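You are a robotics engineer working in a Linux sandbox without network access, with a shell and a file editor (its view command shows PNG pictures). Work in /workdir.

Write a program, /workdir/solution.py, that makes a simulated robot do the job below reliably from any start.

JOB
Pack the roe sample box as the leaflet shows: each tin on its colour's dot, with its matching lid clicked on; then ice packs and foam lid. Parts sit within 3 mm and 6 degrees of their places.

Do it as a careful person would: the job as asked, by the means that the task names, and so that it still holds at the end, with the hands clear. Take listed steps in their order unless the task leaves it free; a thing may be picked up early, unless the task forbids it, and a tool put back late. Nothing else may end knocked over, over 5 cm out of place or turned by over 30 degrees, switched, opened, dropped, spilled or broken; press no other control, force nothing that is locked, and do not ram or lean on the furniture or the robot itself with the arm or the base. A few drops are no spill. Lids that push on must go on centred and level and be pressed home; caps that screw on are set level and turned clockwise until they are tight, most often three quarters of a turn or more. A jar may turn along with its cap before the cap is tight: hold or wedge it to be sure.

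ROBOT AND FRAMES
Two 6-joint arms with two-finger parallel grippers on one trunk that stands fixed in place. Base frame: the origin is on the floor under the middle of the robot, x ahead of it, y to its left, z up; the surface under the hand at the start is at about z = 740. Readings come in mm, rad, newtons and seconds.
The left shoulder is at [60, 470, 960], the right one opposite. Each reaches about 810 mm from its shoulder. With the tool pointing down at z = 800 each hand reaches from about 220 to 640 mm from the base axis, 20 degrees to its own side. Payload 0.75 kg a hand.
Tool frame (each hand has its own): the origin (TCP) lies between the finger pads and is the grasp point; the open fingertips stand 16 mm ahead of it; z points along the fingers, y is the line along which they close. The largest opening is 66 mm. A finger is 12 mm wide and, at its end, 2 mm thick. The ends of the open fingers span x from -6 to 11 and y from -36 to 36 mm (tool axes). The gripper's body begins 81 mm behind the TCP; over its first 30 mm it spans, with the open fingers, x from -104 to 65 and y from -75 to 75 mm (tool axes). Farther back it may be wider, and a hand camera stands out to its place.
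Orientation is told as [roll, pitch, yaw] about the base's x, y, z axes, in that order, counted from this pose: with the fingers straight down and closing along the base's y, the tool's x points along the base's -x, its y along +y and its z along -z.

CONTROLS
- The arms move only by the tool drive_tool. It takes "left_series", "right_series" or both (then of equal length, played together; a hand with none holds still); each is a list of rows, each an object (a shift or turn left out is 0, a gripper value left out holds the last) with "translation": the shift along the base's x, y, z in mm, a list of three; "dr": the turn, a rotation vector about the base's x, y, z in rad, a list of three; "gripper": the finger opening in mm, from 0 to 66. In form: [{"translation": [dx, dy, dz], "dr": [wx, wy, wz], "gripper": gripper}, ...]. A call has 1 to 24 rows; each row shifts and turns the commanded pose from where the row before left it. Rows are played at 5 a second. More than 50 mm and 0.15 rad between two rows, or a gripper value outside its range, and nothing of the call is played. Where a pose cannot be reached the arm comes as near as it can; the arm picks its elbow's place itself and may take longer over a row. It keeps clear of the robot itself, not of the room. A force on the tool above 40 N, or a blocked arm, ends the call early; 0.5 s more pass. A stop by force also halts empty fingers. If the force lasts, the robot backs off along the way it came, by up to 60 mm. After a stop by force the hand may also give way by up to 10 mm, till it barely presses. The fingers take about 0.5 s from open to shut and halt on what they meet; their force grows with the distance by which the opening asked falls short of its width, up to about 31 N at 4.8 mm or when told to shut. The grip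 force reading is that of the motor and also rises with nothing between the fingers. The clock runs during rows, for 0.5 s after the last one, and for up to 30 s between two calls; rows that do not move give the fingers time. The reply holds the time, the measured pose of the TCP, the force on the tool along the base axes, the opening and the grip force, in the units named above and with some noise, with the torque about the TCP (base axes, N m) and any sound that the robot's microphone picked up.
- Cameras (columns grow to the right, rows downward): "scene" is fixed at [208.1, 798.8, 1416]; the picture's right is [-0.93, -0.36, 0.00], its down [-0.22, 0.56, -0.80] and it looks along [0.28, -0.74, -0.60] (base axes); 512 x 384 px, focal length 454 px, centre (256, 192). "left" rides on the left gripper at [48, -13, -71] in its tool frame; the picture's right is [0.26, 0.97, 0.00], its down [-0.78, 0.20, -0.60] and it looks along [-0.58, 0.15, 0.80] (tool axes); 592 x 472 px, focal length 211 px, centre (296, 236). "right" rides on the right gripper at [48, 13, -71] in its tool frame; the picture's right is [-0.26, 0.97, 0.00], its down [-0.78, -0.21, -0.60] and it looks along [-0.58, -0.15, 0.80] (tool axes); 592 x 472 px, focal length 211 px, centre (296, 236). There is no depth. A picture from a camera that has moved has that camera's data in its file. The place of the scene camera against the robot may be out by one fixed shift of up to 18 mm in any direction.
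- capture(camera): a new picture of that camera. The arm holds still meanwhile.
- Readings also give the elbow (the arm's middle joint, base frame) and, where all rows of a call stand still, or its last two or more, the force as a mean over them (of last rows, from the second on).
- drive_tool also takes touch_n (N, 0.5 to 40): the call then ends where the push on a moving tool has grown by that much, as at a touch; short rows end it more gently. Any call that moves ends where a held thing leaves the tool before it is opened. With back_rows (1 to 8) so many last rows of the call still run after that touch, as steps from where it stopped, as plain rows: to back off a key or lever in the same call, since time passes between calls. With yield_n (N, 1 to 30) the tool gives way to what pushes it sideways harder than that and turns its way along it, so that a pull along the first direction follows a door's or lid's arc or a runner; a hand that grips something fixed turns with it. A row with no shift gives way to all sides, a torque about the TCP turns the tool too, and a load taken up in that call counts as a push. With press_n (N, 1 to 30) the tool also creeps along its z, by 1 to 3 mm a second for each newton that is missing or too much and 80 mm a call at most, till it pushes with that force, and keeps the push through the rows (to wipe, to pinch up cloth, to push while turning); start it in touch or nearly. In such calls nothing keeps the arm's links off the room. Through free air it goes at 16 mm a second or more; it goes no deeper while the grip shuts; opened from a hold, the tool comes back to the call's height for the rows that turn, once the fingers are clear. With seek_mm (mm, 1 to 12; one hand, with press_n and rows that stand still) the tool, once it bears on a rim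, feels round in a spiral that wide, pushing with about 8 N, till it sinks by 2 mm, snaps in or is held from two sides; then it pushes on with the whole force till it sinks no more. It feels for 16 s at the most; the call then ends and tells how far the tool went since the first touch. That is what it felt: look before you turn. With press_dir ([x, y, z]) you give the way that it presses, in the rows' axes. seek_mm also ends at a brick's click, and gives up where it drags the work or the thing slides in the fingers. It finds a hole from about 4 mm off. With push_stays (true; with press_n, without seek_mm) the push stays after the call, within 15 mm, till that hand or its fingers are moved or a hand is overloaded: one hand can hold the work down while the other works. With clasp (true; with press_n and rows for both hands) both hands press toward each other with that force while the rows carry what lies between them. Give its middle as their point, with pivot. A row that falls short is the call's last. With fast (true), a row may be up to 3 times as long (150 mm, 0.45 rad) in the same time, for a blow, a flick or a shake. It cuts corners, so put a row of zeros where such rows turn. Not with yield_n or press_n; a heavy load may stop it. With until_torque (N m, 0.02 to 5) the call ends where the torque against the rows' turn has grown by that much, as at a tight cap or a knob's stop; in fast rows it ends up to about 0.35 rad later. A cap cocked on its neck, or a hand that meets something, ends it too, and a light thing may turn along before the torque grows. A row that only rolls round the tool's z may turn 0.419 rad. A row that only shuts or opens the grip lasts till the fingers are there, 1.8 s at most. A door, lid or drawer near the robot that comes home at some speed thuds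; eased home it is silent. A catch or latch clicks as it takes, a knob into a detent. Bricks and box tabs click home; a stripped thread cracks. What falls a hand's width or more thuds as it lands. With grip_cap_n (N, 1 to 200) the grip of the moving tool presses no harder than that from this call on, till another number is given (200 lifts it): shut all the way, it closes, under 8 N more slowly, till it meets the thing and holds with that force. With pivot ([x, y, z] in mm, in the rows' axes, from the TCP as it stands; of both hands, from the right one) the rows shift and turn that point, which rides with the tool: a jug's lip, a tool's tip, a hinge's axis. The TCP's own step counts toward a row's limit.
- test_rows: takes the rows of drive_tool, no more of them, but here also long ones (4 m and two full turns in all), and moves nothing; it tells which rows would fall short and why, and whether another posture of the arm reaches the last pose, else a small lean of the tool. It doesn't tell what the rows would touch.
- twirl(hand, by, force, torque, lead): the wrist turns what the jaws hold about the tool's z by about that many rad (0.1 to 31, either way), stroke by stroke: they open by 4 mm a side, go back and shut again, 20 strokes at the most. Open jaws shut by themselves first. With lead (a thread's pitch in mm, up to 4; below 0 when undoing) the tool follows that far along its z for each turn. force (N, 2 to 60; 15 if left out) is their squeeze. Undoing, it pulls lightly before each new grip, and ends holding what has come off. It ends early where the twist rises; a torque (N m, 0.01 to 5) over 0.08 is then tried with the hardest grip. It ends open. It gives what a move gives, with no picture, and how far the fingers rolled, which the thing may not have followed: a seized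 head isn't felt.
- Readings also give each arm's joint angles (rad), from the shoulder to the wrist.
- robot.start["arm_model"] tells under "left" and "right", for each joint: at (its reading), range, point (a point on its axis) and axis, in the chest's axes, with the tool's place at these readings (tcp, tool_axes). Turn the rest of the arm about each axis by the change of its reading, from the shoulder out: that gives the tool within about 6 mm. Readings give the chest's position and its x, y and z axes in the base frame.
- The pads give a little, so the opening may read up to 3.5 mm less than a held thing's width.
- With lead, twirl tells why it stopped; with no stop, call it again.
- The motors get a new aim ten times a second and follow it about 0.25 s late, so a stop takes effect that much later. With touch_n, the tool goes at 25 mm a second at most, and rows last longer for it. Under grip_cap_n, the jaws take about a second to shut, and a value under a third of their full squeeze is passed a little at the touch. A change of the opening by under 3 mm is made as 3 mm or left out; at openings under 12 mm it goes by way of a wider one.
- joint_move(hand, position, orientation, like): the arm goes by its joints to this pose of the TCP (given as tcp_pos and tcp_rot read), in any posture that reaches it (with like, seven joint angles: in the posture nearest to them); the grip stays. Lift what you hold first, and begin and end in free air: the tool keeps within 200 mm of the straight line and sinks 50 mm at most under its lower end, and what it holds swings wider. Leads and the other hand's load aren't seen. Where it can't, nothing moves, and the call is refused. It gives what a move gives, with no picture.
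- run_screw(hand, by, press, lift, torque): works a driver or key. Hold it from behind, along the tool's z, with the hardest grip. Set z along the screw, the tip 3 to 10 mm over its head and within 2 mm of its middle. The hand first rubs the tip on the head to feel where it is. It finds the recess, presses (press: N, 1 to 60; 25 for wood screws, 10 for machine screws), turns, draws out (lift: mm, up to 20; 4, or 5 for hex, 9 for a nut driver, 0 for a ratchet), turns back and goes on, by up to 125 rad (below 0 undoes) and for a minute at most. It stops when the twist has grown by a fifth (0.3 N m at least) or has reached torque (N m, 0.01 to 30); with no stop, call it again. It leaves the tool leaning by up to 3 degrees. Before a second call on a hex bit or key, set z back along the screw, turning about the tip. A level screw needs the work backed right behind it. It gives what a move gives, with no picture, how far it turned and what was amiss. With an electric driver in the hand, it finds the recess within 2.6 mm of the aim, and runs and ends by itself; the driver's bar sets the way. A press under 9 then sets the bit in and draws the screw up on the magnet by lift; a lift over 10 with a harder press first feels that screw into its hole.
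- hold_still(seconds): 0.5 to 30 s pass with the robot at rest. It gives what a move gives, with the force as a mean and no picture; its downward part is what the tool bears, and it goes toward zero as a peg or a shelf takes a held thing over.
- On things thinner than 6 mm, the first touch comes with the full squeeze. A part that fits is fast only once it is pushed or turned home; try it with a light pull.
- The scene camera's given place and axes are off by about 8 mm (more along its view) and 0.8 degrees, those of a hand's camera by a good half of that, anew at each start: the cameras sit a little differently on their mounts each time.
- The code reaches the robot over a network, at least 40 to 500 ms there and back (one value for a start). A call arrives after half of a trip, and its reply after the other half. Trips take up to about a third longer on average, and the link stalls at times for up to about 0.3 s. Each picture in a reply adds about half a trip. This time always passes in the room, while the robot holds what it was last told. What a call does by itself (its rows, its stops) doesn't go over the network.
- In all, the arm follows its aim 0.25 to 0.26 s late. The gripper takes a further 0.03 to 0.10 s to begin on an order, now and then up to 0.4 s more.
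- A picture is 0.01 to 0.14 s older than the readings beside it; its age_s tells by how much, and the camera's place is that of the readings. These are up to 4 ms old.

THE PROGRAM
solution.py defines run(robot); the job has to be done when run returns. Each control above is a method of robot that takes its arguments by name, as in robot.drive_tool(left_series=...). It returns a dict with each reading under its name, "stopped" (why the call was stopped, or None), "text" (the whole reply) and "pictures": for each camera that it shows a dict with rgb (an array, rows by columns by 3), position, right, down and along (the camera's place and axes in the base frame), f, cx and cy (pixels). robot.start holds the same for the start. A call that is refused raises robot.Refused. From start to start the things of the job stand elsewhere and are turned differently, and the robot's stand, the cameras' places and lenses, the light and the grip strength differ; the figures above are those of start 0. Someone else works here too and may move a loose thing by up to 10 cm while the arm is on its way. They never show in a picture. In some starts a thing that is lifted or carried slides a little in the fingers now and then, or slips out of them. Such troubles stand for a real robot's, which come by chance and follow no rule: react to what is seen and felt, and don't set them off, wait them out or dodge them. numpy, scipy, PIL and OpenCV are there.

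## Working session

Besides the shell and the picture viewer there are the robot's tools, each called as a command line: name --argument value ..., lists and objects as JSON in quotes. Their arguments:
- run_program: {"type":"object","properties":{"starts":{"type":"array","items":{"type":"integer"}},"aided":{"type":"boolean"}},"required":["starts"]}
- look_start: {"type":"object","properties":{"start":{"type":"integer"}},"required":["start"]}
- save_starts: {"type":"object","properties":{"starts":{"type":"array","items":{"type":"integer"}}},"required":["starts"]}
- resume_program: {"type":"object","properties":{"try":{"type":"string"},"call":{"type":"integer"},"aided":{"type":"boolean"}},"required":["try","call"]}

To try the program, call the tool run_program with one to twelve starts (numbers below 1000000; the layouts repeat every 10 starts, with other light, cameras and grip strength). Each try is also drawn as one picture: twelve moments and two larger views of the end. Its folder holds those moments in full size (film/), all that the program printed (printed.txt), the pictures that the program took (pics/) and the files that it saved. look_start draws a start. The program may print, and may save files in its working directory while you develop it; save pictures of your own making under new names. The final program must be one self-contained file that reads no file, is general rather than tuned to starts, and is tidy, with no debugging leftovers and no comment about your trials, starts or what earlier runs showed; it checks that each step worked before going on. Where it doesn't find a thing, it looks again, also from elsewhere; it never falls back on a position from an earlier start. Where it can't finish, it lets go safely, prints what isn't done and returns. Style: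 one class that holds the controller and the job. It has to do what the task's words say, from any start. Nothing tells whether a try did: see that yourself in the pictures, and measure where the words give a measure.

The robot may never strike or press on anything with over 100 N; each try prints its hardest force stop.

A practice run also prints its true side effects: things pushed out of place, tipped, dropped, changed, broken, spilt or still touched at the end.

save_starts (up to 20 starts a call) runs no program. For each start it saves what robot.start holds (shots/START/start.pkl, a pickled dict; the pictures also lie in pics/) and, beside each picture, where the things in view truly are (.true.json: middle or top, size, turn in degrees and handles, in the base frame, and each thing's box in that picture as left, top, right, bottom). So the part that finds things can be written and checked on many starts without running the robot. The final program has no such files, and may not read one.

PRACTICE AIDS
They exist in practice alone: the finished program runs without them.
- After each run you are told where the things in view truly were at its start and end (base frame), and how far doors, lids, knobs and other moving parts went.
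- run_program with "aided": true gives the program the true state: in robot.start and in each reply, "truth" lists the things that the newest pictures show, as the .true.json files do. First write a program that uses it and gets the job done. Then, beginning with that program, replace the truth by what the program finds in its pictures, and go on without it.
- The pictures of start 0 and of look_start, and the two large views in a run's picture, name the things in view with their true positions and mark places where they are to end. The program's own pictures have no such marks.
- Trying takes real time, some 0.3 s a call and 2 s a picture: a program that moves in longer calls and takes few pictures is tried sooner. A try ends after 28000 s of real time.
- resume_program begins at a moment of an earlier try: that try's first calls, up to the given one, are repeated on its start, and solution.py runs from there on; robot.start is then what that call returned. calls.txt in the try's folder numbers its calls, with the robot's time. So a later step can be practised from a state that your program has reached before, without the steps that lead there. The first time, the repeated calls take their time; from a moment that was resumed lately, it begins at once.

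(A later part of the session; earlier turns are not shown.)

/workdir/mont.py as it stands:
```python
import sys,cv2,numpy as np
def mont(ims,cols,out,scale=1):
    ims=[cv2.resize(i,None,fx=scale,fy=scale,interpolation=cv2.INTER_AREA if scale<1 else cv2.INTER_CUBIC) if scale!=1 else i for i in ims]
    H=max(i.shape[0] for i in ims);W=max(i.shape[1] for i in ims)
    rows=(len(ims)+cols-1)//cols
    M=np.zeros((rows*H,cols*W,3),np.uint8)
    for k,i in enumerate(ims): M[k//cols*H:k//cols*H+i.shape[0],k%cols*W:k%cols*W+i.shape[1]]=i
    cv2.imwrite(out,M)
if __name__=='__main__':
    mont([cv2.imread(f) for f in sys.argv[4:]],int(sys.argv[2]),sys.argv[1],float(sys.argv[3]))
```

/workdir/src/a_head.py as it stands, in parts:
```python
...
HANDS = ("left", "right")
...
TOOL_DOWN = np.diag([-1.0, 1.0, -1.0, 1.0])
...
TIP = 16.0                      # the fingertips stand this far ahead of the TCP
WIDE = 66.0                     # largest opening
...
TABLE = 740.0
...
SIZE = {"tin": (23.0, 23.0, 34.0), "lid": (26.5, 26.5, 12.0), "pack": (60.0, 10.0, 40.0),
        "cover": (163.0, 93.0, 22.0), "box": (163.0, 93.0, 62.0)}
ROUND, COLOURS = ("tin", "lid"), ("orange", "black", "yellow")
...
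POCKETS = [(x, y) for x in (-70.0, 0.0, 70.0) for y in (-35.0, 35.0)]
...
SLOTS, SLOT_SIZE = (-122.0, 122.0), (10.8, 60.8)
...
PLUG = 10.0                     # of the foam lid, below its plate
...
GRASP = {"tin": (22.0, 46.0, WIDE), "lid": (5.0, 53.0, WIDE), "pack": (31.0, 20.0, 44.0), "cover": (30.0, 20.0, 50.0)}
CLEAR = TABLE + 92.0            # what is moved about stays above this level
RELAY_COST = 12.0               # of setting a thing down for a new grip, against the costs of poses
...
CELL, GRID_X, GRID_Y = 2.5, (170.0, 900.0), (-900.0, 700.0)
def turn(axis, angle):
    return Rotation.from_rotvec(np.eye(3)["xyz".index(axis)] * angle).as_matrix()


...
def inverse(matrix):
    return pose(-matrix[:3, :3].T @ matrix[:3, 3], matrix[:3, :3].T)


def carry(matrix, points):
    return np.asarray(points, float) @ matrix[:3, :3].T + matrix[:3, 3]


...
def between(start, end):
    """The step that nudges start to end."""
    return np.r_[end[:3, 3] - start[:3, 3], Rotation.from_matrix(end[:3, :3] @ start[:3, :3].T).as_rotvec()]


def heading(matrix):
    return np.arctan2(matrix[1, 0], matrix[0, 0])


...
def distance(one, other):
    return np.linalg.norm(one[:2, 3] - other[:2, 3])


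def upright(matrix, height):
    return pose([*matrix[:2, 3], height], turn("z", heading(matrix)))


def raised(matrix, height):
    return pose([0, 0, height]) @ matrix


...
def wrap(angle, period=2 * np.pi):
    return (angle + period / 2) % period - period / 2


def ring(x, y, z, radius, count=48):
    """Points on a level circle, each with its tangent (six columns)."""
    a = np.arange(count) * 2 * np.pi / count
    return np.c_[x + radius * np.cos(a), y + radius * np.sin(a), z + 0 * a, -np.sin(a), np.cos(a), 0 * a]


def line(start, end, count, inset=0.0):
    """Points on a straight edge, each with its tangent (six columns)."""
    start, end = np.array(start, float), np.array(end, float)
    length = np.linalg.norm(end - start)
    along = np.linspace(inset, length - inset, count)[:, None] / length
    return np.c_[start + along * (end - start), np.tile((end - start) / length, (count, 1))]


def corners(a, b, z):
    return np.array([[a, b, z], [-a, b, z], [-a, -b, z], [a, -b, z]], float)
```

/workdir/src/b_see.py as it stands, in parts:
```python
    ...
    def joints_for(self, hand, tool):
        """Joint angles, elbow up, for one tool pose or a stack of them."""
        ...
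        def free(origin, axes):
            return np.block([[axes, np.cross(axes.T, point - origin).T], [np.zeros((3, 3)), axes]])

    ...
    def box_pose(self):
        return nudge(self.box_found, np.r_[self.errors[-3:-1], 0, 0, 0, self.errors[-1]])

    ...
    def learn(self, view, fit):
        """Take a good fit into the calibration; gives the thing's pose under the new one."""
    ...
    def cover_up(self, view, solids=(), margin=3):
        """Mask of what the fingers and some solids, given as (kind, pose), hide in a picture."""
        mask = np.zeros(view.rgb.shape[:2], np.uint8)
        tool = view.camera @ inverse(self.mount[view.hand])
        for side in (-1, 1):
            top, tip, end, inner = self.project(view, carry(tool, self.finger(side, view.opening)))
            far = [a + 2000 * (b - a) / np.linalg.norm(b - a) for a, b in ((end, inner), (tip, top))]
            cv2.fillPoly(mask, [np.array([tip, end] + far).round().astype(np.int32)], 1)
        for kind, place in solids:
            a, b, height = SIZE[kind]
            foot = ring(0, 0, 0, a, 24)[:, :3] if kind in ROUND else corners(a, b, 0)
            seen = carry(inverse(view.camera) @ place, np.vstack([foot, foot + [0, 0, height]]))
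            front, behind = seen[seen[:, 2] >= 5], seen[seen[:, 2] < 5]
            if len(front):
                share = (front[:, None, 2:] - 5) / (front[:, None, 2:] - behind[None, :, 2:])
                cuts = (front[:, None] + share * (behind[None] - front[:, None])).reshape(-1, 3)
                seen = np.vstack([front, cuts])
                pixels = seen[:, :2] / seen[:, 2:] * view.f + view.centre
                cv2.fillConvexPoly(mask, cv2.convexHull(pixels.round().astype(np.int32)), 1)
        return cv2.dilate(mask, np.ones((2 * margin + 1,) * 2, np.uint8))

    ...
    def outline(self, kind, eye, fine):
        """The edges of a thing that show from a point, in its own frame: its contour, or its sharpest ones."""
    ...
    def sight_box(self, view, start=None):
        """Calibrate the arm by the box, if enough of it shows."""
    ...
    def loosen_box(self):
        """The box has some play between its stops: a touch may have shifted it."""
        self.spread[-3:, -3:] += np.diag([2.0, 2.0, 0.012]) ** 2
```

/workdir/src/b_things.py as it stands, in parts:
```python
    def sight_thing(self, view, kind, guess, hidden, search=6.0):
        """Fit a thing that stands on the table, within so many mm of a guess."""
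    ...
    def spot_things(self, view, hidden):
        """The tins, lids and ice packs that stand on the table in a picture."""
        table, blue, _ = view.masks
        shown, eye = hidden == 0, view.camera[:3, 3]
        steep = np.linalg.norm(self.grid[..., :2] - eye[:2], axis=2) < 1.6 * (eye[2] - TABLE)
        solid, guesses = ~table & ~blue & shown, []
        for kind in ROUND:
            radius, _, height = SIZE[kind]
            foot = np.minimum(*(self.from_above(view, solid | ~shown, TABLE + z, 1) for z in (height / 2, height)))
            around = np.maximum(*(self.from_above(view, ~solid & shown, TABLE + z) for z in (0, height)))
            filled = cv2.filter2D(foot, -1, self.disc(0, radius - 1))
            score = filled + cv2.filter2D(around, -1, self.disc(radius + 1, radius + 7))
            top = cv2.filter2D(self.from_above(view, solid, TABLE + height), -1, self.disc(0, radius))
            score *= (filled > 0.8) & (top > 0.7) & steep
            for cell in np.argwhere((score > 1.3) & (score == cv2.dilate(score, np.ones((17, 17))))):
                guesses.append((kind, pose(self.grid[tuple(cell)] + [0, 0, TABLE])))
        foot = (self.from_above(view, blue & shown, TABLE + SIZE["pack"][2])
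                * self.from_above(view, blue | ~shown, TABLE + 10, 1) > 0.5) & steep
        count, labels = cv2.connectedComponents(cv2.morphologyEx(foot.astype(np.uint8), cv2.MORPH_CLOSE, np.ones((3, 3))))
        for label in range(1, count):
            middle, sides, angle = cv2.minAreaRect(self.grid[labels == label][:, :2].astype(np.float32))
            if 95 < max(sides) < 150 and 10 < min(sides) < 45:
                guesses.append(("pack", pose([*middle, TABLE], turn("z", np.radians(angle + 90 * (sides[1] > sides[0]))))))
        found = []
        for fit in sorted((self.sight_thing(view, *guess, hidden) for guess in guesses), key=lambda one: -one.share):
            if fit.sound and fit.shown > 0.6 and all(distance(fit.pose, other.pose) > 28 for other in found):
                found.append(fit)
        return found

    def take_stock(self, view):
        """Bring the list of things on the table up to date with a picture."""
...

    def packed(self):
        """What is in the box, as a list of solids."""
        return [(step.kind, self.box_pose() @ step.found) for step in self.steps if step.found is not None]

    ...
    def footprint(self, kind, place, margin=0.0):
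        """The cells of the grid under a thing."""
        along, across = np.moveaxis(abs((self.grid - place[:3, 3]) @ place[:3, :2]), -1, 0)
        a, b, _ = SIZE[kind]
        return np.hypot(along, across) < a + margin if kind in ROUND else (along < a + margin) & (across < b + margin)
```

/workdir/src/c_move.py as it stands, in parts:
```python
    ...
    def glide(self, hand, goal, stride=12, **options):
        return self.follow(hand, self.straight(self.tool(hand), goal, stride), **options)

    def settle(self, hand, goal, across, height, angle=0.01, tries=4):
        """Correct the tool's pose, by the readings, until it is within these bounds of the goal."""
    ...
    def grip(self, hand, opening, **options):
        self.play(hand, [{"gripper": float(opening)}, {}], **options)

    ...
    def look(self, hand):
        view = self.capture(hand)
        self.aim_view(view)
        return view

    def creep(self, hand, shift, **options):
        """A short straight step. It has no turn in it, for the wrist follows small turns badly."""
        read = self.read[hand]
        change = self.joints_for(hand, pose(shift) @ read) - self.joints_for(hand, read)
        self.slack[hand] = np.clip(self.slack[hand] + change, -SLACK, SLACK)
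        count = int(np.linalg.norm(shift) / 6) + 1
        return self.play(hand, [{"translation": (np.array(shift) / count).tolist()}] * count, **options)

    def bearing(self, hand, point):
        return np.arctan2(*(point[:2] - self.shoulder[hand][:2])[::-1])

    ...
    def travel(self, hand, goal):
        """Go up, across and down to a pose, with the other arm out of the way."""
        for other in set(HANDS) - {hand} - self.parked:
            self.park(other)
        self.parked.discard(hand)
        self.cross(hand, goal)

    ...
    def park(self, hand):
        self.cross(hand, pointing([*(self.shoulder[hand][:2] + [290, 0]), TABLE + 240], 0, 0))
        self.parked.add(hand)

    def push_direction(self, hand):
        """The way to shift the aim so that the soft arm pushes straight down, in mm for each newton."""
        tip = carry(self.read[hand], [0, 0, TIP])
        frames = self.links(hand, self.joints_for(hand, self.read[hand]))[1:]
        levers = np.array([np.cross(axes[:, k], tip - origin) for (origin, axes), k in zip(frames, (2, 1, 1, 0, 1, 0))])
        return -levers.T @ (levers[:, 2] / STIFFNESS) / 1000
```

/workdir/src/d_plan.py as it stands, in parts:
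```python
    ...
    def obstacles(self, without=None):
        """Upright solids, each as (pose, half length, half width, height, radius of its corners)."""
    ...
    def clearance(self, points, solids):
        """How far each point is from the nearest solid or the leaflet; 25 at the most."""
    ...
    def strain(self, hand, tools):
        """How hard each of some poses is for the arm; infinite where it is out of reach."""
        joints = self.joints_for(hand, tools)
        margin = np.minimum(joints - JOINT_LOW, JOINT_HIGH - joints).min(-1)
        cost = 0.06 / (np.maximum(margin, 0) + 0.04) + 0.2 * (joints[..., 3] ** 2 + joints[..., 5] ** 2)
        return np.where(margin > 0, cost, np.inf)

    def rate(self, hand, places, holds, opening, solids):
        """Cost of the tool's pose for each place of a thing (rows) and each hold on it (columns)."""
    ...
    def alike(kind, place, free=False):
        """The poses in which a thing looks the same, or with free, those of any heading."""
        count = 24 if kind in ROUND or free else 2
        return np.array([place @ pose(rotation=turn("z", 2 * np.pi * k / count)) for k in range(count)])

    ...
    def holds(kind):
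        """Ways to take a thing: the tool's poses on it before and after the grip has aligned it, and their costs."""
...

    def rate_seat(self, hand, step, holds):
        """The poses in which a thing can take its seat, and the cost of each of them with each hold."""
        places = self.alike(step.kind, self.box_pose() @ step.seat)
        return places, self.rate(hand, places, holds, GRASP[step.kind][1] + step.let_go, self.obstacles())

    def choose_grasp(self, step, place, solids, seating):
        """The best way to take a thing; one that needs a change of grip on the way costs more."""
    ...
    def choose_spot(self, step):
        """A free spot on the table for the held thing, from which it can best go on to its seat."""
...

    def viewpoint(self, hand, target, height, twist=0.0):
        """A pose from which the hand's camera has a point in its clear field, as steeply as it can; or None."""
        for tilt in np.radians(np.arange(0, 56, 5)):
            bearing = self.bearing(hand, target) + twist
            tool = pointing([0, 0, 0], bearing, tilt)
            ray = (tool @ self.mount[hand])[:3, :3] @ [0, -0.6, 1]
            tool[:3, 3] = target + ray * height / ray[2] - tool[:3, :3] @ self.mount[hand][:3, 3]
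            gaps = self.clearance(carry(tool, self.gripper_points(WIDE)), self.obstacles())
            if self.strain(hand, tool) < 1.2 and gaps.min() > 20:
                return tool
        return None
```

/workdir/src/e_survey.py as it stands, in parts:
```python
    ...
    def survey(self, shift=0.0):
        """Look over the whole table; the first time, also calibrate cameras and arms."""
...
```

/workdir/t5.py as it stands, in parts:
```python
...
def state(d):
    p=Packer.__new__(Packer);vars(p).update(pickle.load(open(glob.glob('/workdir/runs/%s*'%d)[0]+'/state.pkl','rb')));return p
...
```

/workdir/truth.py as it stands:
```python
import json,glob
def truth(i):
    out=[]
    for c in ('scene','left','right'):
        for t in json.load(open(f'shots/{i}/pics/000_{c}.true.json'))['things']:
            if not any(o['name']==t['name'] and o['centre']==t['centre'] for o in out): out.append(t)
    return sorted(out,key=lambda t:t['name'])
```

```bash
cd /workdir && python3 - <<'EOF'
import re
s=open('src/b_things.py').read()
s=s.replace('''            if fit.sound and fit.shown > 0.6 and all(distance(fit.pose, other.pose) > 28 for other in found):
''','''            whole = fit.shown > 0.6 or fit.kind == "pack"
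            if fit.sound and whole and all(distance(fit.pose, other.pose) > 28 for other in found):
''')
s=s.replace('''    def packed(self):''','''    def sight_held(self, view):
        """Measure how the held thing sits in the fingers, where it may have slid. Gives whether it was found."""
        held, tool = self.held, view.camera @ inverse(self.mount[view.hand])
        axes, fits = np.kron(np.eye(2), tool[:3, :3]), []
        for slide, reaches in ((1, (4, 2, 1.5)), (2, (10, 6, 4, 2, 1.5)), (4, (24, 16, 8, 4, 2, 1.5))):
            prior = axes @ np.diag(np.square([1.5 * slide, 0.6, 1.5 * slide, 0.012, 0.04 * slide, 0.012])) @ axes.T
            fits.append(self.fit(view, held.kind, tool @ held.pose, prior, reaches))
        fit = max(fits, key=lambda one: one.count)
        if fit.share > 0.5:
            held.pose = inverse(tool) @ fit.pose
        return fit.share > 0.5

    def sight_seated(self, view, step):
        """Measure where a thing has come to rest in the box, by its top. Gives its pose in the box, or None."""
        guess = self.box_pose() @ step.seat
        prior = np.diag(np.square([3, 3, 4, 0.08, 0.08, 0.001 if step.kind in ROUND else 0.03]))
        fits = [self.fit(view, step.kind + " top", guess, prior, reaches, raised(guess, height))
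                for height in (0, step.gate / 2, step.gate) for reaches in ((3, 2, 1.5), (8, 4, 2, 1.5))]
        fit = max(fits, key=lambda one: one.count)
        return inverse(self.box_pose()) @ fit.pose if fit.share > 0.6 and fit.shown > 0.3 else None

    def packed(self):''')
open('src/b_things.py','w').write(s)
s=open('src/b_see.py').read()
s=s.replace('''        a, b, height = SIZE[kind]
        if kind in ROUND:
            top, foot''','''        if kind.endswith(" top"):
            edges = self.outline(kind[:-4], eye, fine)
            return edges[edges[:, 2] > SIZE[kind[:-4]][2] - 12.5]
        a, b, height = SIZE[kind]
        if kind in ROUND:
            top, foot''')
open('src/b_see.py','w').write(s)
EOF
cat > src/f_job.py <<'EOF'

    # ------------------------------------------------------------------ taking and placing

    def look_round(self, point):
        """Take stock of the table round a point."""
        hand = min(HANDS, key=lambda one: abs(np.linalg.norm(point[:2] - self.shoulder[one][:2]) - 450))
        for twist in (0.9, 0.0, -0.9):
            tool = self.viewpoint(hand, point, 230, twist)
            if tool is not None:
                self.travel(hand, tool)
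                self.take_stock(self.look(hand))

    def choose_thing(self, step):
        """The thing that serves a step best, and how to take it. While there is none, look round again."""
        for shift in (None, 1.0, -1.0):
            if shift:
                self.survey(shift)
            seating = self.seating(step)
            ways = [(self.choose_grasp(step, thing.pose, self.obstacles(thing), seating), thing)
                    for thing in self.things if (thing.kind, thing.colour) == (step.kind, step.colour)]
            if ways and min(grasp.cost for grasp, _ in ways) < np.inf:
                return min(ways, key=lambda way: way[0].cost)
        raise LookupError("none was found within reach")

    def pick(self, step):
        """Take a step's thing from the table, looking again on the way down."""
        grasp, thing = self.choose_thing(step)
        hand, place, (_, width, opening) = grasp.hand, grasp.place, GRASP[step.kind]
        self.travel(hand, raised(place @ grasp.hold, 75))
        self.grip(hand, WIDE)
        for search, height in ((12, 45), (5, 22), (4, 0)):
            view = self.look(hand)
            self.take_stock(view)
            fit = self.sight_thing(view, step.kind, place, self.cover_up(view, [("box", self.box_pose())]), search)
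            if not fit.sound or fit.colour != step.colour:
                self.things = [other for other in self.things if other is not thing]
                self.look_round(place[:3, 3])
                raise RuntimeError("it was not where it had been seen")
            place = thing.pose = upright(self.learn(view, fit), TABLE)
            if np.isinf(self.rate(hand, place[None], grasp.hold[None], opening, self.obstacles(thing))):
                raise RuntimeError("something is in the way")
            if height == 0 and opening < WIDE:
                self.grip(hand, opening)
            if self.glide(hand, raised(place @ grasp.hold, height), stride=8, rest=1, touch_n=15):
                raise RuntimeError("the fingers met something")
        if not self.settle(hand, place @ grasp.hold, across=2.5, height=1.5, angle=0.05, tries=2):
            raise RuntimeError("the fingers did not get round it")
        self.grip(hand, 0)
        if not width - 4 < self.opening[hand] < width + 1:
            self.grip(hand, opening)
            raise RuntimeError("the grip missed")
        self.things = [other for other in self.things if other is not thing]
        self.bare |= self.footprint(step.kind, place, 4)
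        sits = inverse(self.tool(hand)) @ place
        pitch = np.arctan2(sits[0, 2], -sits[2, 2])
        self.held = Record(hand=hand, kind=step.kind, colour=step.colour,
                           pose=pose(sits[:3, 3] * [1, 0, 1], turn("y", -pitch) @ TOOL_DOWN[:3, :3]))

    def carrying(self):
        """The true pose of the held thing."""
        return self.tool(self.held.hand) @ self.held.pose

    def sink(self, goal):
        """Lower the held thing to a pose; gives how far above it something stopped it."""
        self.creep(self.held.hand, between(self.carrying(), goal)[:3])
        return self.carrying()[2, 3] - goal[2, 3]

    def let_go(self, opening):
        """Open the fingers and draw them off upward. Gives the pose in which the thing was left."""
        hand, place = self.held.hand, self.carrying()
        self.grip(hand, opening)
        self.held = None
        self.glide(hand, raised(self.tool(hand), 45), stride=8, rest=1)
        return place

    def set_down(self, step):
        """Stand the held thing on the table, where it can be taken in a better way."""
        held, place = self.held, self.choose_spot(step)
        if place is None:
            raise LookupError("there is no room to change the grip")
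        self.travel(held.hand, raised(place @ inverse(held.pose), 70))
        view = self.look(held.hand)
        self.sight_held(view)
        self.take_stock(view)
        self.glide(held.hand, raised(place @ inverse(held.pose), 12), stride=8, rest=1, touch_n=15)
        for height in range(4, -20, -4):
            if self.sink(raised(place, height)) > 2:
                break
        place = upright(self.let_go(GRASP[held.kind][2]), TABLE)
        self.bare &= ~self.footprint(held.kind, place)
        self.things.append(Record(kind=held.kind, colour=held.colour, pose=place, weight=0.05, doubt=0.0,
                                  votes=Counter({(held.kind, held.colour): 0.1})))

    def align(self):
        """Measure the held thing against the box, in one picture."""
        view = self.look(self.held.hand)
        if not self.sight_held(view):
            raise RuntimeError("it does not show in the fingers")
        return self.sight_box(view)

    def insert(self, step, seat):
        """Lower the held thing into its seat, given in the box's frame. Gives whether it went in.

        The way down is a slope on which no joint turns back, so that friction doesn't spoil the last small steps.
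        """
        hand, place = self.held.hand, self.box_pose() @ seat
        axes = turn("z", self.bearing(hand, place[:3, 3]))
        bend = self.joints_for(hand, place @ inverse(self.held.pose))[2]
        side = np.copysign(0.3, axes[:, 1] @ (self.box_pose() - place)[:3, 3])
        slope = axes @ [min(0.5 * np.tan(bend / 2), 0.3), side, 0]

        def level(height):
            return pose(slope * max(height - 1, 0) + [0, 0, step.gate + height]) @ self.box_pose() @ seat

        self.travel(hand, level(48) @ inverse(self.held.pose))
        self.align()
        self.glide(hand, level(29) @ inverse(self.held.pose), stride=6, rest=1)
        self.align()
        for height in (22, 16, 11):
            self.sink(level(height))
        self.align()
        for height in (7, 4, 1):
            self.sink(level(height))
        self.align()
        self.loosen_box()
        return self.sink(level(-6)) < 3 and self.sink(level(-step.gate - 1.5)) < 5

    def press(self, hand, step):
        """Press a lid home with the closed fingertips, straight down on its middle. Gives whether it clicked."""
        self.grip(hand, 0)
        tool, top = self.tool(hand), carry(self.box_pose() @ step.seat, [0, 0, SIZE["lid"][2] + 1])
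        tips = carry(tool, [[-4.8, 0, TIP], [4.8, 0, TIP]])
        tip = tips.mean(0) if abs(tool[2, 0]) < 0.1 else tips[tips[:, 2].argmin()]
        goal = pose(top - tip) @ tool
        self.glide(hand, raised(goal, 12), stride=8, rest=1)
        self.glide(hand, raised(goal, -2), stride=5, rest=1)
        way, pushed, clicked = self.push_direction(hand), 0.0, False
        for force in (14, 6, 5, 4, 4, 4):
            stop = self.creep(hand, way * force)
            pushed, clicked = pushed + force, "snap" in self.reply["text"]
            if clicked or stop:
                break
        self.creep(hand, -way * pushed)
        self.loosen_box()
        self.glide(hand, raised(goal, 35), stride=8, rest=1)
        return clicked

    def put_in(self, step):
        """Seat the held thing and check it, or set it down for a new grip."""
        hand = self.held.hand
        places, costs = self.rate_seat(hand, step, inverse(self.held.pose)[None])
        if costs.min() > RELAY_COST:
            return self.set_down(step)
        if not self.insert(step, inverse(self.box_pose()) @ places[costs.argmin()]):
            self.align()
            raise RuntimeError("it did not go in")
        self.let_go(GRASP[step.kind][1] + step.let_go)
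        clicked = step.kind != "lid" or self.press(hand, step)
        self.grip(hand, WIDE)
        view = self.look(hand)
        step.found = step.seat
        self.sight_box(view)
        found = self.sight_seated(view, step)
        if not clicked:
            raise LookupError("no click")

    # ------------------------------------------------------------------ the job

    def list_steps(self):
        """What goes where, in order. The far pockets come first, as the hands reach over the near ones."""
        pockets = sorted(POCKETS, key=lambda pocket: -round(carry(self.box_pose(), [*pocket, 0])[0] - self.box_pose()[0, 3], -1))
        seats = [(kind, self.dots[pocket], pose([*pocket, SEAT[kind][0]])) for kind in ROUND for pocket in pockets]
        seats += [("pack", None, pose([x, 0, SEAT["pack"][0]], turn("z", np.pi / 2))) for x in SLOTS]
        seats += [("cover", None, pose([0, 0, SEAT["cover"][0]]))]
        self.steps = [Record(kind=kind, colour=colour, seat=seat, gate=SEAT[kind][1], let_go=SEAT[kind][2], found=None)
                      for kind, colour, seat in seats]

    def recover(self, trouble):
        """After a mishap: see whether the thing is still in the fingers."""
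        if self.held and self.opening[self.held.hand] < GRASP[self.held.kind][1] - 6:
            place, self.held = self.carrying(), None
            self.look_round(upright(place, TABLE)[:3, 3])

    def do(self, step):
        for _ in range(12):
            try:
                if self.held is None:
                    self.pick(step)
                self.put_in(step)
            except RuntimeError as trouble:
                self.recover(trouble)
            if step.found is not None:
                return
        raise LookupError("it failed again and again")

    def work(self):
        self.survey()
        self.list_steps()
        for step in self.steps:
            self.do(step)
        for hand in set(HANDS) - self.parked:
            self.park(hand)
EOF
python3 - <<'EOF'
s=open('/workdir/src/a_head.py').read()
s=s.replace('''CLEAR = TABLE''','''# Height of a thing's seat in the box, how deep it sinks into it, and by how much the fingers open there.
SEAT = {"tin": (14.7, 11.3, 10.0), "lid": (38.0, 10.7, 7.0), "pack": (14.0, 12.0, 5.0), "cover": (62.0 - PLUG, PLUG, 30.0)}
CLEAR = TABLE''')
open('/workdir/src/a_head.py','w').write(s)
EOF
cat > t7.py <<'EOF'
from t5 import *
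for n in (3,4,5,8):
    p=state('009_start%d'%n);p.list_steps();print('start',n)
    for st in p.steps:
        t=time.time();seating=p.seating(st)
        ways=[(p.choose_grasp(st,th.pose,p.obstacles(th),seating),th) for th in p.things if (th.kind,th.colour)==(st.kind,st.colour)]
        if not ways: print('none');continue
        g,th=min(ways,key=lambda w:w[0].cost)
        if not np.isfinite(g.cost): print(st.kind,th.pose[:2,3],'NO GRASP');continue
        def desc(g): 
            T=g.place@g.hold;return '%s %.1f tilt %.0f tw %.0f'%(g.hand[0],g.cost,np.degrees(np.arccos(-T[2,2])),np.degrees(wrap(heading(g.place)-p.bearing(g.hand,T[:3,3]))))
        s='%s %s %s %s'%(st.kind,st.seat[:2,3],th.pose[:2,3].round(),desc(g));p.things.remove(th) if False else None
        p.things=[o for o in p.things if o is not th];p.bare|=p.footprint(th.kind,th.pose,4);k=0
        while not g.direct and k<3:
            p.held=Record(hand=g.hand,kind=st.kind,pose=inverse(g.hold));sp=p.choose_spot(st);p.held=None;k+=1
            if sp is None: s+=' NO SPOT';break
            g=p.choose_grasp(st,sp,p.obstacles(),seating);s+=' -> %s %s'%(sp[:2,3],desc(g) if np.isfinite(g.cost) else 'NONE')
            if not np.isfinite(g.cost): break
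        st.found=st.seat;print(' ',s,'%.1fs'%(time.time()-t))
EOF
python3 t7.py
```

```text
start 3
  tin [-70.  35.] [562. 359.] l 1.7 tilt 10 tw -3 0.1s
  tin [ 0. 35.] [490. 331.] l 2.6 tilt 20 tw -13 0.1s
  tin [70. 35.] [297. 168.] r 2.5 tilt 30 tw 5 0.1s
  tin [-70. -35.] [637. 420.] l 1.6 tilt 5 tw 5 0.1s
  tin [  0. -35.] [728. 273.] l 3.8 tilt 30 tw 1 0.0s
  tin [ 70. -35.] [559. 469.] l 3.8 tilt 25 tw 15 0.1s
  lid [-70.  35.] [323.  64.] l 1.9 tilt 10 tw 12 0.1s
  lid [ 0. 35.] [397. 240.] l 3.1 tilt 25 tw -57 0.1s
  lid [70. 35.] [483. 207.] l 4.1 tilt 35 tw -59 0.1s
  lid [-70. -35.] [306. 294.] l 1.8 tilt 0 tw 6 0.1s
  lid [  0. -35.] [344. 420.] l 2.6 tilt 10 tw 40 0.1s
  lid [ 70. -35.] [398. 339.] l 4.5 tilt 25 tw -70 0.1s
  pack [-122.    0.] [ 270. -105.] l 3.8 tilt 10 tw -6 0.3s
none
  cover [0. 0.] [ 450. -408.] r 2.6 tilt 25 tw 41 0.0s
start 4
  tin [-70.  35.] [514. -76.] r 1.8 tilt 10 tw 34 0.1s
  tin [ 0. 35.] [ 650. -258.] r 1.9 tilt 15 tw -20 0.1s
  tin [70. 35.] [282.  14.] r 1.4 tilt 0 tw -5 0.1s
  tin [-70. -35.] [380.  84.] r 2.0 tilt 15 tw 1 0.1s
  tin [  0. -35.] [593. 116.] l 12.9 tilt 20 tw 3 -> [295. -25.] r 1.4 tilt nan tw -2 1.4s
  tin [ 70. -35.] [514. 206.] l 12.5 tilt 5 tw 0 -> [295.   0.] r 1.4 tilt 0 tw -3 1.6s
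  lid [-70.  35.] [ 276. -226.] r 1.8 tilt 0 tw -33 0.1s
  lid [ 0. 35.] [ 292. -112.] r 1.7 tilt 0 tw 3 0.1s
  lid [70. 35.] [385. -20.] r 1.7 tilt 5 tw 6 0.1s
  lid [-70. -35.] [364. 232.] l 12.5 tilt 0 tw -7 -> [295.   0.] r 1.7 tilt 5 tw -3 1.8s
  lid [  0. -35.] [578.  18.] r 5.2 tilt 40 tw 2 0.1s
  lid [ 70. -35.] [245. 114.] r 4.3 tilt 25 tw 63 0.1s
  pack [-122.    0.] [ 325. -404.] r 2.8 tilt 0 tw 25 0.5s
  pack [122.   0.] [ 337. -241.] r 2.7 tilt 0 tw 47 0.3s
  cover [0. 0.] [ 380. -682.] r 1.3 tilt 5 tw -46 0.1s
start 5
  tin [70. 35.] [542. 308.] l 12.5 tilt 0 tw 4 -> [370. -25.] r 1.7 tilt 5 tw 5 1.9s
  tin [-70.  35.] [544. 193.] l 12.6 tilt 5 tw -1 -> [370. 100.] r 2.2 tilt 20 tw -1 1.6s
  tin [ 0. 35.] [627. 113.] l 13.2 tilt 25 tw 3 -> [370. -25.] r 1.8 tilt 10 tw 5 1.4s
  tin [  0. -35.] [707. 217.] l 13.6 tilt 35 tw 7 -> [370. -25.] r 1.6 tilt 5 tw 5 1.4s
  tin [ 70. -35.] [628. 300.] l 12.6 tilt 10 tw 2 -> [370. -25.] r 1.6 tilt 5 tw 5 1.7s
  tin [-70. -35.] [543. 108.] l 12.7 tilt 10 tw -7 -> [370. -25.] r 1.8 tilt 5 tw 5 1.5s
  lid [70. 35.] [434. 166.] l 12.5 tilt 0 tw -6 -> [370. 100.] r 2.4 tilt 20 tw -17 1.6s
  lid [-70.  35.] [330. 183.] r 3.7 tilt 40 tw 8 0.1s
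  lid [ 0. 35.] [324.  34.] r 1.9 tilt 10 tw -2 0.1s
  lid [  0. -35.] [435. 328.] l 12.5 tilt 0 tw 6 -> [320.  25.] r 1.8 tilt 10 tw -2 1.6s
  lid [ 70. -35.] [346. 316.] l 12.5 tilt 0 tw -2 -> [320.  25.] r 1.8 tilt 5 tw -2 1.5s
  lid [-70. -35.] [449.  77.] l 6.9 tilt 35 tw -45 0.1s
  pack [-122.    0.] [308. -92.] r 5.0 tilt 25 tw 41 0.5s
  pack [122.   0.] [ 387. -159.] r 2.9 tilt 0 tw 49 0.4s
  cover [0. 0.] [ 503. -535.] r 1.3 tilt 5 tw -13 0.0s
start 8
  tin [70. 35.] [377. 304.] l 12.5 tilt nan tw -2 -> [420. 150.] r 5.9 tilt 40 tw 0 1.8s
  tin [-70.  35.] [652. 227.] l 2.6 tilt 30 tw 7 0.1s
  tin [ 0. 35.] [520. 204.] l 12.5 tilt 5 tw -0 -> [420. 150.] r 5.8 tilt 40 tw 0 1.7s
  tin [  0. -35.] [775. 317.] l 15.7 tilt 45 tw -3 -> [ 345. -200.] r 1.5 tilt nan tw -13 1.5s
  tin [ 70. -35.] [679. 304.] l 12.9 tilt 20 tw -0 -> [420. 150.] r 6.8 tilt 40 tw 0 1.5s
  tin [-70. -35.] [424. 384.] l 3.1 tilt 20 tw 44 0.1s
  lid [70. 35.] [299. 229.] l 12.5 tilt 0 tw 0 -> [470. 325.] l 12.5 tilt 0 tw 4 -> [470. 325.] l 12.5 tilt 0 tw 4 -> [470. 325.] l 12.5 tilt 0 tw 4 11.4s
  lid [-70.  35.] [347. 146.] r 2.7 tilt 30 tw -5 0.1s
  lid [ 0. 35.] [295.  33.] r 1.9 tilt 10 tw -5 0.1s
  lid [  0. -35.] [296. 400.] l 12.6 tilt 0 tw 1 -> [320.  50.] r 1.9 tilt 10 tw 12 1.3s
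  lid [ 70. -35.] [563. 280.] l 12.5 tilt 5 tw 6 -> [295.  25.] r 1.7 tilt 5 tw -5 1.5s
  lid [-70. -35.] [516. 120.] l 2.4 tilt 20 tw -23 0.1s
  pack [-122.    0.] [280. -94.] l 3.4 tilt 20 tw -23 0.6s
  pack [122.   0.] [372. -77.] r 7.8 tilt 10 tw 40 0.4s
  cover [0. 0.] [ 534. -462.] r 1.8 tilt 5 tw -85 0.0s/workdir/t7.py:11: RuntimeWarning: invalid value encountered in arccos
  T=g.place@g.hold;return '%s %.1f tilt %.0f tw %.0f'%(g.hand[0],g.cost,np.degrees(np.arccos(-T[2,2])),np.degrees(wrap(heading(g.place)-p.bearing(g.hand,T[:3,3]))))
```

```bash
cd /workdir && python3 - <<'EOF'
s=open('src/d_plan.py').read()
a=s.index('    def rate_seat'); b=s.index('    def viewpoint')
s=s[:a]+'''    def due(self):
        """The open steps of the first kind that isn't all in; among them the order is free."""
        left = [step for step in self.steps if step.found is None]
        return [step for step in left if step.kind == left[0].kind]

    def rate_seat(self, hand, step, holds):
        """The poses in which a thing can take its seat, and the cost of each of them with each hold."""
        places = self.alike(step.kind, self.box_pose() @ step.seat)
        return places, self.rate(hand, places, holds, GRASP[step.kind][1] + step.let_go, self.obstacles())

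    def seating(self, colour):
        """For each hand, the cost of seating a thing of the kind that is due with each hold."""
        steps = [step for step in self.due() if step.colour == colour]
        after = self.holds(steps[0].kind)[1]
        return {hand: np.min([self.rate_seat(hand, step, after)[1].min(0) for step in steps], 0) for hand in HANDS}

    def choose_grasp(self, kind, place, solids, seating):
        """The best way to take a thing. For a change of grip on the way, a hold that leans a little reaches widest."""
        before, after, costs = self.holds(kind)
        relay = RELAY_COST + 20 * (np.arccos(np.clip(-after[:, 2, 2], -1, 1)) - 0.35) ** 2
        places, best = self.alike(kind, place), Record(cost=np.inf)
        for hand in HANDS:
            total = self.rate(hand, places, before, GRASP[kind][2], solids) + costs + np.minimum(seating[hand], relay)
            which, way = np.unravel_index(total.argmin(), total.shape)
            if total[which, way] < best.cost:
                best = Record(cost=total[which, way], hand=hand, place=places[which], hold=before[way],
                              direct=seating[hand][way] < relay[way])
        return best

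    def choose_spot(self):
        """A free spot on the table for the held thing, from which it can best go on to its seat; or None."""
        held, solids, seating = self.held, self.obstacles(), self.seating(self.held.colour)
        (a, b, _), (_, after, hold_costs) = SIZE[held.kind], self.holds(held.kind)
        bare = cv2.morphologyEx(self.bare.astype(np.uint8), cv2.MORPH_CLOSE, np.ones((5, 5)))
        room = CELL * cv2.distanceTransform(bare, cv2.DIST_L2, 3)[::8, ::8].ravel()
        points = self.grid[::8, ::8].reshape(-1, 3) + [0, 0, TABLE]
        grown = [(place, a + 50, b + 50, height, radius + 50) for place, a, b, height, radius in solids]
        room = np.minimum(room, self.clearance(points, grown) + 50) - b
        points, room = points[room > 18], room[room > 18]

        def ease(hand, holds):
            facing = np.array([pose(point, turn("z", self.bearing(hand, point))) for point in points])
            tools = (facing[:, None] @ holds).reshape(-1, 4, 4)
            return np.maximum(self.strain(hand, tools), self.strain(hand, raised(tools, 85))).reshape(len(points), -1)

        promise = ease(held.hand, self.alike(held.kind, np.eye(4))[:, None][..., :, :][:, 0] @ inverse(held.pose)).min(1) + 60 / room
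        promise += np.min([(ease(hand, after) + hold_costs + np.minimum(seating[hand], RELAY_COST)).min(1) for hand in HANDS], 0)
        rim = ring(0, 0, 0, a, 12)[:, :3] if held.kind in ROUND else np.vstack(
            [line(*corners(a, b, 0)[[k - 1, k]], 9)[:, :3] for k in range(4)])
        best, tried = (np.inf, None), 0
        for point in points[np.argsort(promise)[:100]]:
            places = self.alike(held.kind, pose(point), free=True)
            costs = self.rate(held.hand, places, inverse(held.pose)[None], GRASP[held.kind][2], solids)[:, 0]
            costs += [20 / gap if gap > 12 else np.inf for gap in (self.clearance(carry(p, rim), solids).min() for p in places)]
            for which in np.argsort(costs)[:1 if held.kind in ROUND else 8]:
                if costs[which] < best[0]:
                    total = costs[which] + min(self.choose_grasp(held.kind, places[which], solids, seating).cost, 100)
                    best = min(best, (total, places[which]), key=lambda one: one[0])
                    tried += 1
            if tried > 24 and best[0] < RELAY_COST:
                break
        return best[1]

'''.replace("self.alike(held.kind, np.eye(4))[:, None][..., :, :][:, 0] @","self.alike(held.kind, np.eye(4)) @")+s[b:]
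open('src/d_plan.py','w').write(s)

s=open('src/f_job.py').read()
a=s.index('    def choose_thing'); b=s.index('        self.travel(hand, raised(place @ grasp.hold, 75))')
s=s[:a]+'''    def choose_thing(self):
        """Of the things that are due, the one that is easiest to pack, and how to take it. While there is none, look again."""
        due = self.due()
        for shift in (None, 1.0, -1.0):
            if shift:
                self.survey(shift)
            seating = {colour: self.seating(colour) for colour in {step.colour for step in due}}
            ways = [(self.choose_grasp(thing.kind, thing.pose, self.obstacles(thing), seating[thing.colour]), thing)
                    for thing in self.things if thing.kind == due[0].kind and thing.colour in seating]
            if ways and min(grasp.cost for grasp, _ in ways) < np.inf:
                return min(ways, key=lambda way: way[0].cost)
        raise LookupError("none was found within reach")

    def pick(self):
        """Take the next thing from the table, looking again on the way down."""
        grasp, thing = self.choose_thing()
        hand, place, kind, colour = grasp.hand, grasp.place, thing.kind, thing.colour
        _, width, opening = GRASP[kind]
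'''+s[b:]
a=s.index('    def pick'); b=s.index('    def carrying')
s=s[:a]+s[a:b].replace('step.kind','kind').replace('step.colour','colour')+s[b:]
s=s.replace('def set_down(self, step)','def set_down(self)').replace('self.choose_spot(step)','self.choose_spot()')
a=s.index('    def put_in'); b=s.index('            self.align()\n            raise')
s=s[:a]+'''    def put_in(self):
        """Seat the held thing and check it, or set it down for a new grip."""
        hand, ways = self.held.hand, []
        for step in self.due():
            if step.colour == self.held.colour:
                places, costs = self.rate_seat(hand, step, inverse(self.held.pose)[None])
                ways.append((costs.min(), step, places[costs.argmin()]))
        cost, step, place = min(ways, key=lambda way: way[0])
        if cost > RELAY_COST + 3:
            return self.set_down()
        if not self.insert(step, inverse(self.box_pose()) @ place):
'''+s[b:]
s=s.replace('''        """What goes where, in order. The far pockets come first, as the hands reach over the near ones."""
        pockets = sorted(POCKETS, key=lambda pocket: -round(carry(self.box_pose(), [*pocket, 0])[0] - self.box_pose()[0, 3], -1))
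''','''        """What goes where, in the leaflet's order."""
''').replace('for pocket in pockets]','for pocket in POCKETS]')
a=s.index('    def do(')
s=s[:a]+'''    def work(self):
        self.survey()
        self.list_steps()
        for _ in range(60):
            try:
                if self.held is None:
                    self.pick()
                self.put_in()
            except RuntimeError as trouble:
                self.recover(trouble)
            if not self.due():
                break
        for hand in set(HANDS) - self.parked:
            self.park(hand)
'''
open('src/f_job.py','w').write(s)
EOF
cat > t7.py <<'EOF'
from t5 import *
for n in (3,4,5,8):
    p=state('009_start%d'%n);p.list_steps();print('start',n);p.survey=lambda s:0
    if n==3: p.things.append(Record(kind='pack',colour=None,pose=pose([618,6,740],turn('z',np.radians(-85)))))
    def desc(g): 
        T=g.place@g.hold;return '%s%.1f t%.0f w%.0f'%(g.hand[0],g.cost,np.degrees(np.arccos(-T[2,2]*.999999)),np.degrees(wrap(heading(g.place)-p.bearing(g.hand,T[:3,3]))))
    s='';t=time.time()
    for k in range(40):
        if not p.due(): break
        try: g,th=p.choose_thing()
        except LookupError: s+='NONE';break
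        s+='%s %s %s'%(th.kind,th.pose[:2,3].round(),desc(g))
        p.things=[o for o in p.things if o is not th];p.bare|=p.footprint(th.kind,th.pose,4)
        T=g.place@g.hold;sits=inverse(g.hold);pitch=np.arctan2(sits[0,2],-sits[2,2])
        p.held=Record(hand=g.hand,kind=th.kind,colour=th.colour,pose=pose(sits[:3,3]*[1,0,1],turn('y',-pitch)@TOOL_DOWN[:3,:3]))
        if abs(between(p.held.pose,sits)).max()>.01: s+='DIFF %s'%between(p.held.pose,sits)
        ways=[(p.rate_seat(g.hand,st,inverse(p.held.pose)[None])[1].min(),st) for st in p.due() if st.colour==th.colour];c,st=min(ways,key=lambda w:w[0])
        if c>RELAY_COST+3:
            sp=p.choose_spot()
            if sp is None: s+=' NO SPOT';break
            s+=' -> %s; '%sp[:2,3];th.pose=sp;p.things.append(th);p.bare&=~p.footprint(th.kind,sp)
        else: st.found=st.seat;s+=' => %s %.1f\n'%(st.seat[:2,3],c)
        p.held=None
    print(s,'%.1fs'%(time.time()-t))
EOF
python3 t7.py
```

```text
start 3
tin [562. 359.] l1.5 t5 w-3 => [-70. -35.] 1.0
tin [637. 420.] l1.8 t15 w5 => [-70.  35.] 1.1
tin [490. 331.] l1.8 t10 w2 => [  0. -35.] 1.3
tin [297. 168.] r2.5 t30 w5 => [70. 35.] 1.2
tin [728. 273.] l3.1 t35 w1 => [ 0. 35.] 1.5
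tin [559. 469.] l3.8 t25 w15 => [ 70. -35.] 2.6
lid [323.  64.] l1.8 t5 w12 => [-70. -35.] 1.2
lid [397. 240.] l2.1 t10 w4 => [  0. -35.] 1.4
lid [306. 294.] l2.4 t10 w36 => [-70.  35.] 1.4
lid [344. 420.] l3.6 t25 w-81 => [ 0. 35.] 1.3
lid [483. 207.] l4.0 t25 w-29 => [ 70. -35.] 2.6
lid [398. 339.] l4.6 t35 w83 => [70. 35.] 1.9
pack [ 270. -105.] r3.2 t0 w44 => [122.   0.] 2.2
NONE 3.3s
start 4
tin [282.  14.] r1.4 t0 w-5 => [ 70. -35.] 0.9
tin [514. -76.] r1.8 t5 w19 => [-70. -35.] 0.9
tin [ 650. -258.] r1.9 t15 w-20 => [ 0. 35.] 1.0
tin [380.  84.] r2.0 t15 w1 => [-70.  35.] 1.0
tin [514. 206.] l12.8 t15 w0 -> [290. -20.]; tin [290. -20.] r1.4 t0 w-3 => [70. 35.] 0.9
tin [593. 116.] l12.9 t20 w3 -> [290. -20.]; tin [290. -20.] r1.4 t0 w-3 => [  0. -35.] 0.9
lid [ 292. -112.] r1.6 t0 w3 => [  0. -35.] 1.2
lid [385. -20.] r1.7 t5 w6 => [70. 35.] 1.2
lid [ 276. -226.] r1.8 t0 w-33 => [-70. -35.] 1.2
lid [245. 114.] r4.3 t25 w63 => [ 70. -35.] 2.3
lid [578.  18.] r4.7 t40 w2 => [ 0. 35.] 2.6
lid [364. 232.] l13.2 t15 w23 -> [310. -20.]; lid [310. -20.] r1.7 t5 w-1 => [-70.  35.] 1.2
pack [ 325. -404.] r2.6 t0 w25 => [122.   0.] 2.1
pack [ 337. -241.] r2.8 t0 w47 => [-122.    0.] 2.2
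cover [ 380. -682.] r1.3 t5 w-46 => [0. 0.] 0.7
 8.9s
start 5
tin [544. 193.] l12.8 t20 w-1 -> [390.   0.]; tin [390.   0.] r1.8 t5 w-40 => [-70. -35.] 1.1
tin [628. 300.] l12.8 t20 w2 -> [390.   0.]; tin [390.   0.] r1.7 t5 w-40 => [ 70. -35.] 0.9
tin [543. 108.] l12.8 t20 w-7 -> [390. -20.]; tin [390. -20.] r2.0 t20 w-24 => [-70.  35.] 1.2
tin [542. 308.] l12.8 t15 w4 -> [390. -20.]; tin [390. -20.] r1.7 t10 w-24 => [70. 35.] 1.0
tin [627. 113.] l13.3 t25 w3 -> [390. -20.]; tin [390. -20.] r1.6 t5 w-39 => [  0. -35.] 1.0
tin [707. 217.] l14.4 t30 w7 -> [390. -20.]; tin [390. -20.] r1.8 t10 w-24 => [ 0. 35.] 1.1
lid [324.  34.] r1.8 t10 w-2 => [  0. -35.] 1.2
lid [330. 183.] r3.7 t40 w8 => [-70.  35.] 1.7
lid [449.  77.] l6.9 t35 w-45 => [-70. -35.] 5.0
lid [434. 166.] l12.9 t15 w-6 -> [350.  20.]; lid [350.  20.] r1.8 t10 w1 => [ 70. -35.] 1.2
lid [435. 328.] l13.1 t15 w-9 -> [350.  20.]; lid [350.  20.] r1.9 t10 w1 => [ 0. 35.] 1.3
lid [346. 316.] l13.5 t15 w-47 -> [350.  20.]; lid [350.  20.] r1.8 t10 w1 => [70. 35.] 1.2
pack [308. -92.] r2.7 t0 w40 => [122.   0.] 2.1
pack [ 387. -159.] r5.3 t25 w50 => [-122.    0.] 3.6
cover [ 503. -535.] r1.3 t5 w-13 => [0. 0.] 0.8
 18.8s
start 8
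tin [652. 227.] l2.6 t30 w7 => [-70.  35.] 1.4
tin [424. 384.] l3.1 t20 w44 => [-70. -35.] 1.7
tin [520. 204.] l12.8 t15 w-0 -> [430. 160.]; tin [430. 160.] r6.1 t45 w0 => [  0. -35.] 2.3
tin [679. 304.] l12.9 t20 w-0 -> [430. 160.]; tin [430. 160.] r6.4 t45 w0 => [70. 35.] 2.6
tin [377. 304.] l13.2 t15 w28 -> [430. 160.]; tin [430. 160.] r8.4 t45 w0 => [ 70. -35.] 4.6
tin [775. 317.] l18.5 t45 w-3 -> [ 350. -200.]; tin [ 350. -200.] r1.7 t10 w-13 => [ 0. 35.] 1.1
lid [295.  33.] r1.8 t5 w-5 => [  0. -35.] 1.2
lid [516. 120.] l2.4 t20 w-23 => [-70. -35.] 1.6
lid [347. 146.] r2.7 t30 w-5 => [-70.  35.] 1.3
lid [563. 280.] l12.8 t15 w6 -> [290.  20.]; lid [290.  20.] r1.7 t5 w-5 => [ 70. -35.] 1.2
lid [299. 229.] l13.5 t15 w-45 -> [290.  20.]; lid [290.  20.] r1.8 t5 w-5 => [70. 35.] 1.2
lid [296. 400.] l13.9 t15 w-75 -> [290.  20.]; lid [290.  20.] r1.9 t10 w10 => [ 0. 35.] 1.3
pack [280. -94.] r2.7 t0 w29 => [122.   0.] 2.1
pack [372. -77.] l7.9 t20 w-27 => [-122.    0.] 2.5
cover [ 534. -462.] r1.8 t5 w-85 => [0. 0.] 0.8
 14.7s
```

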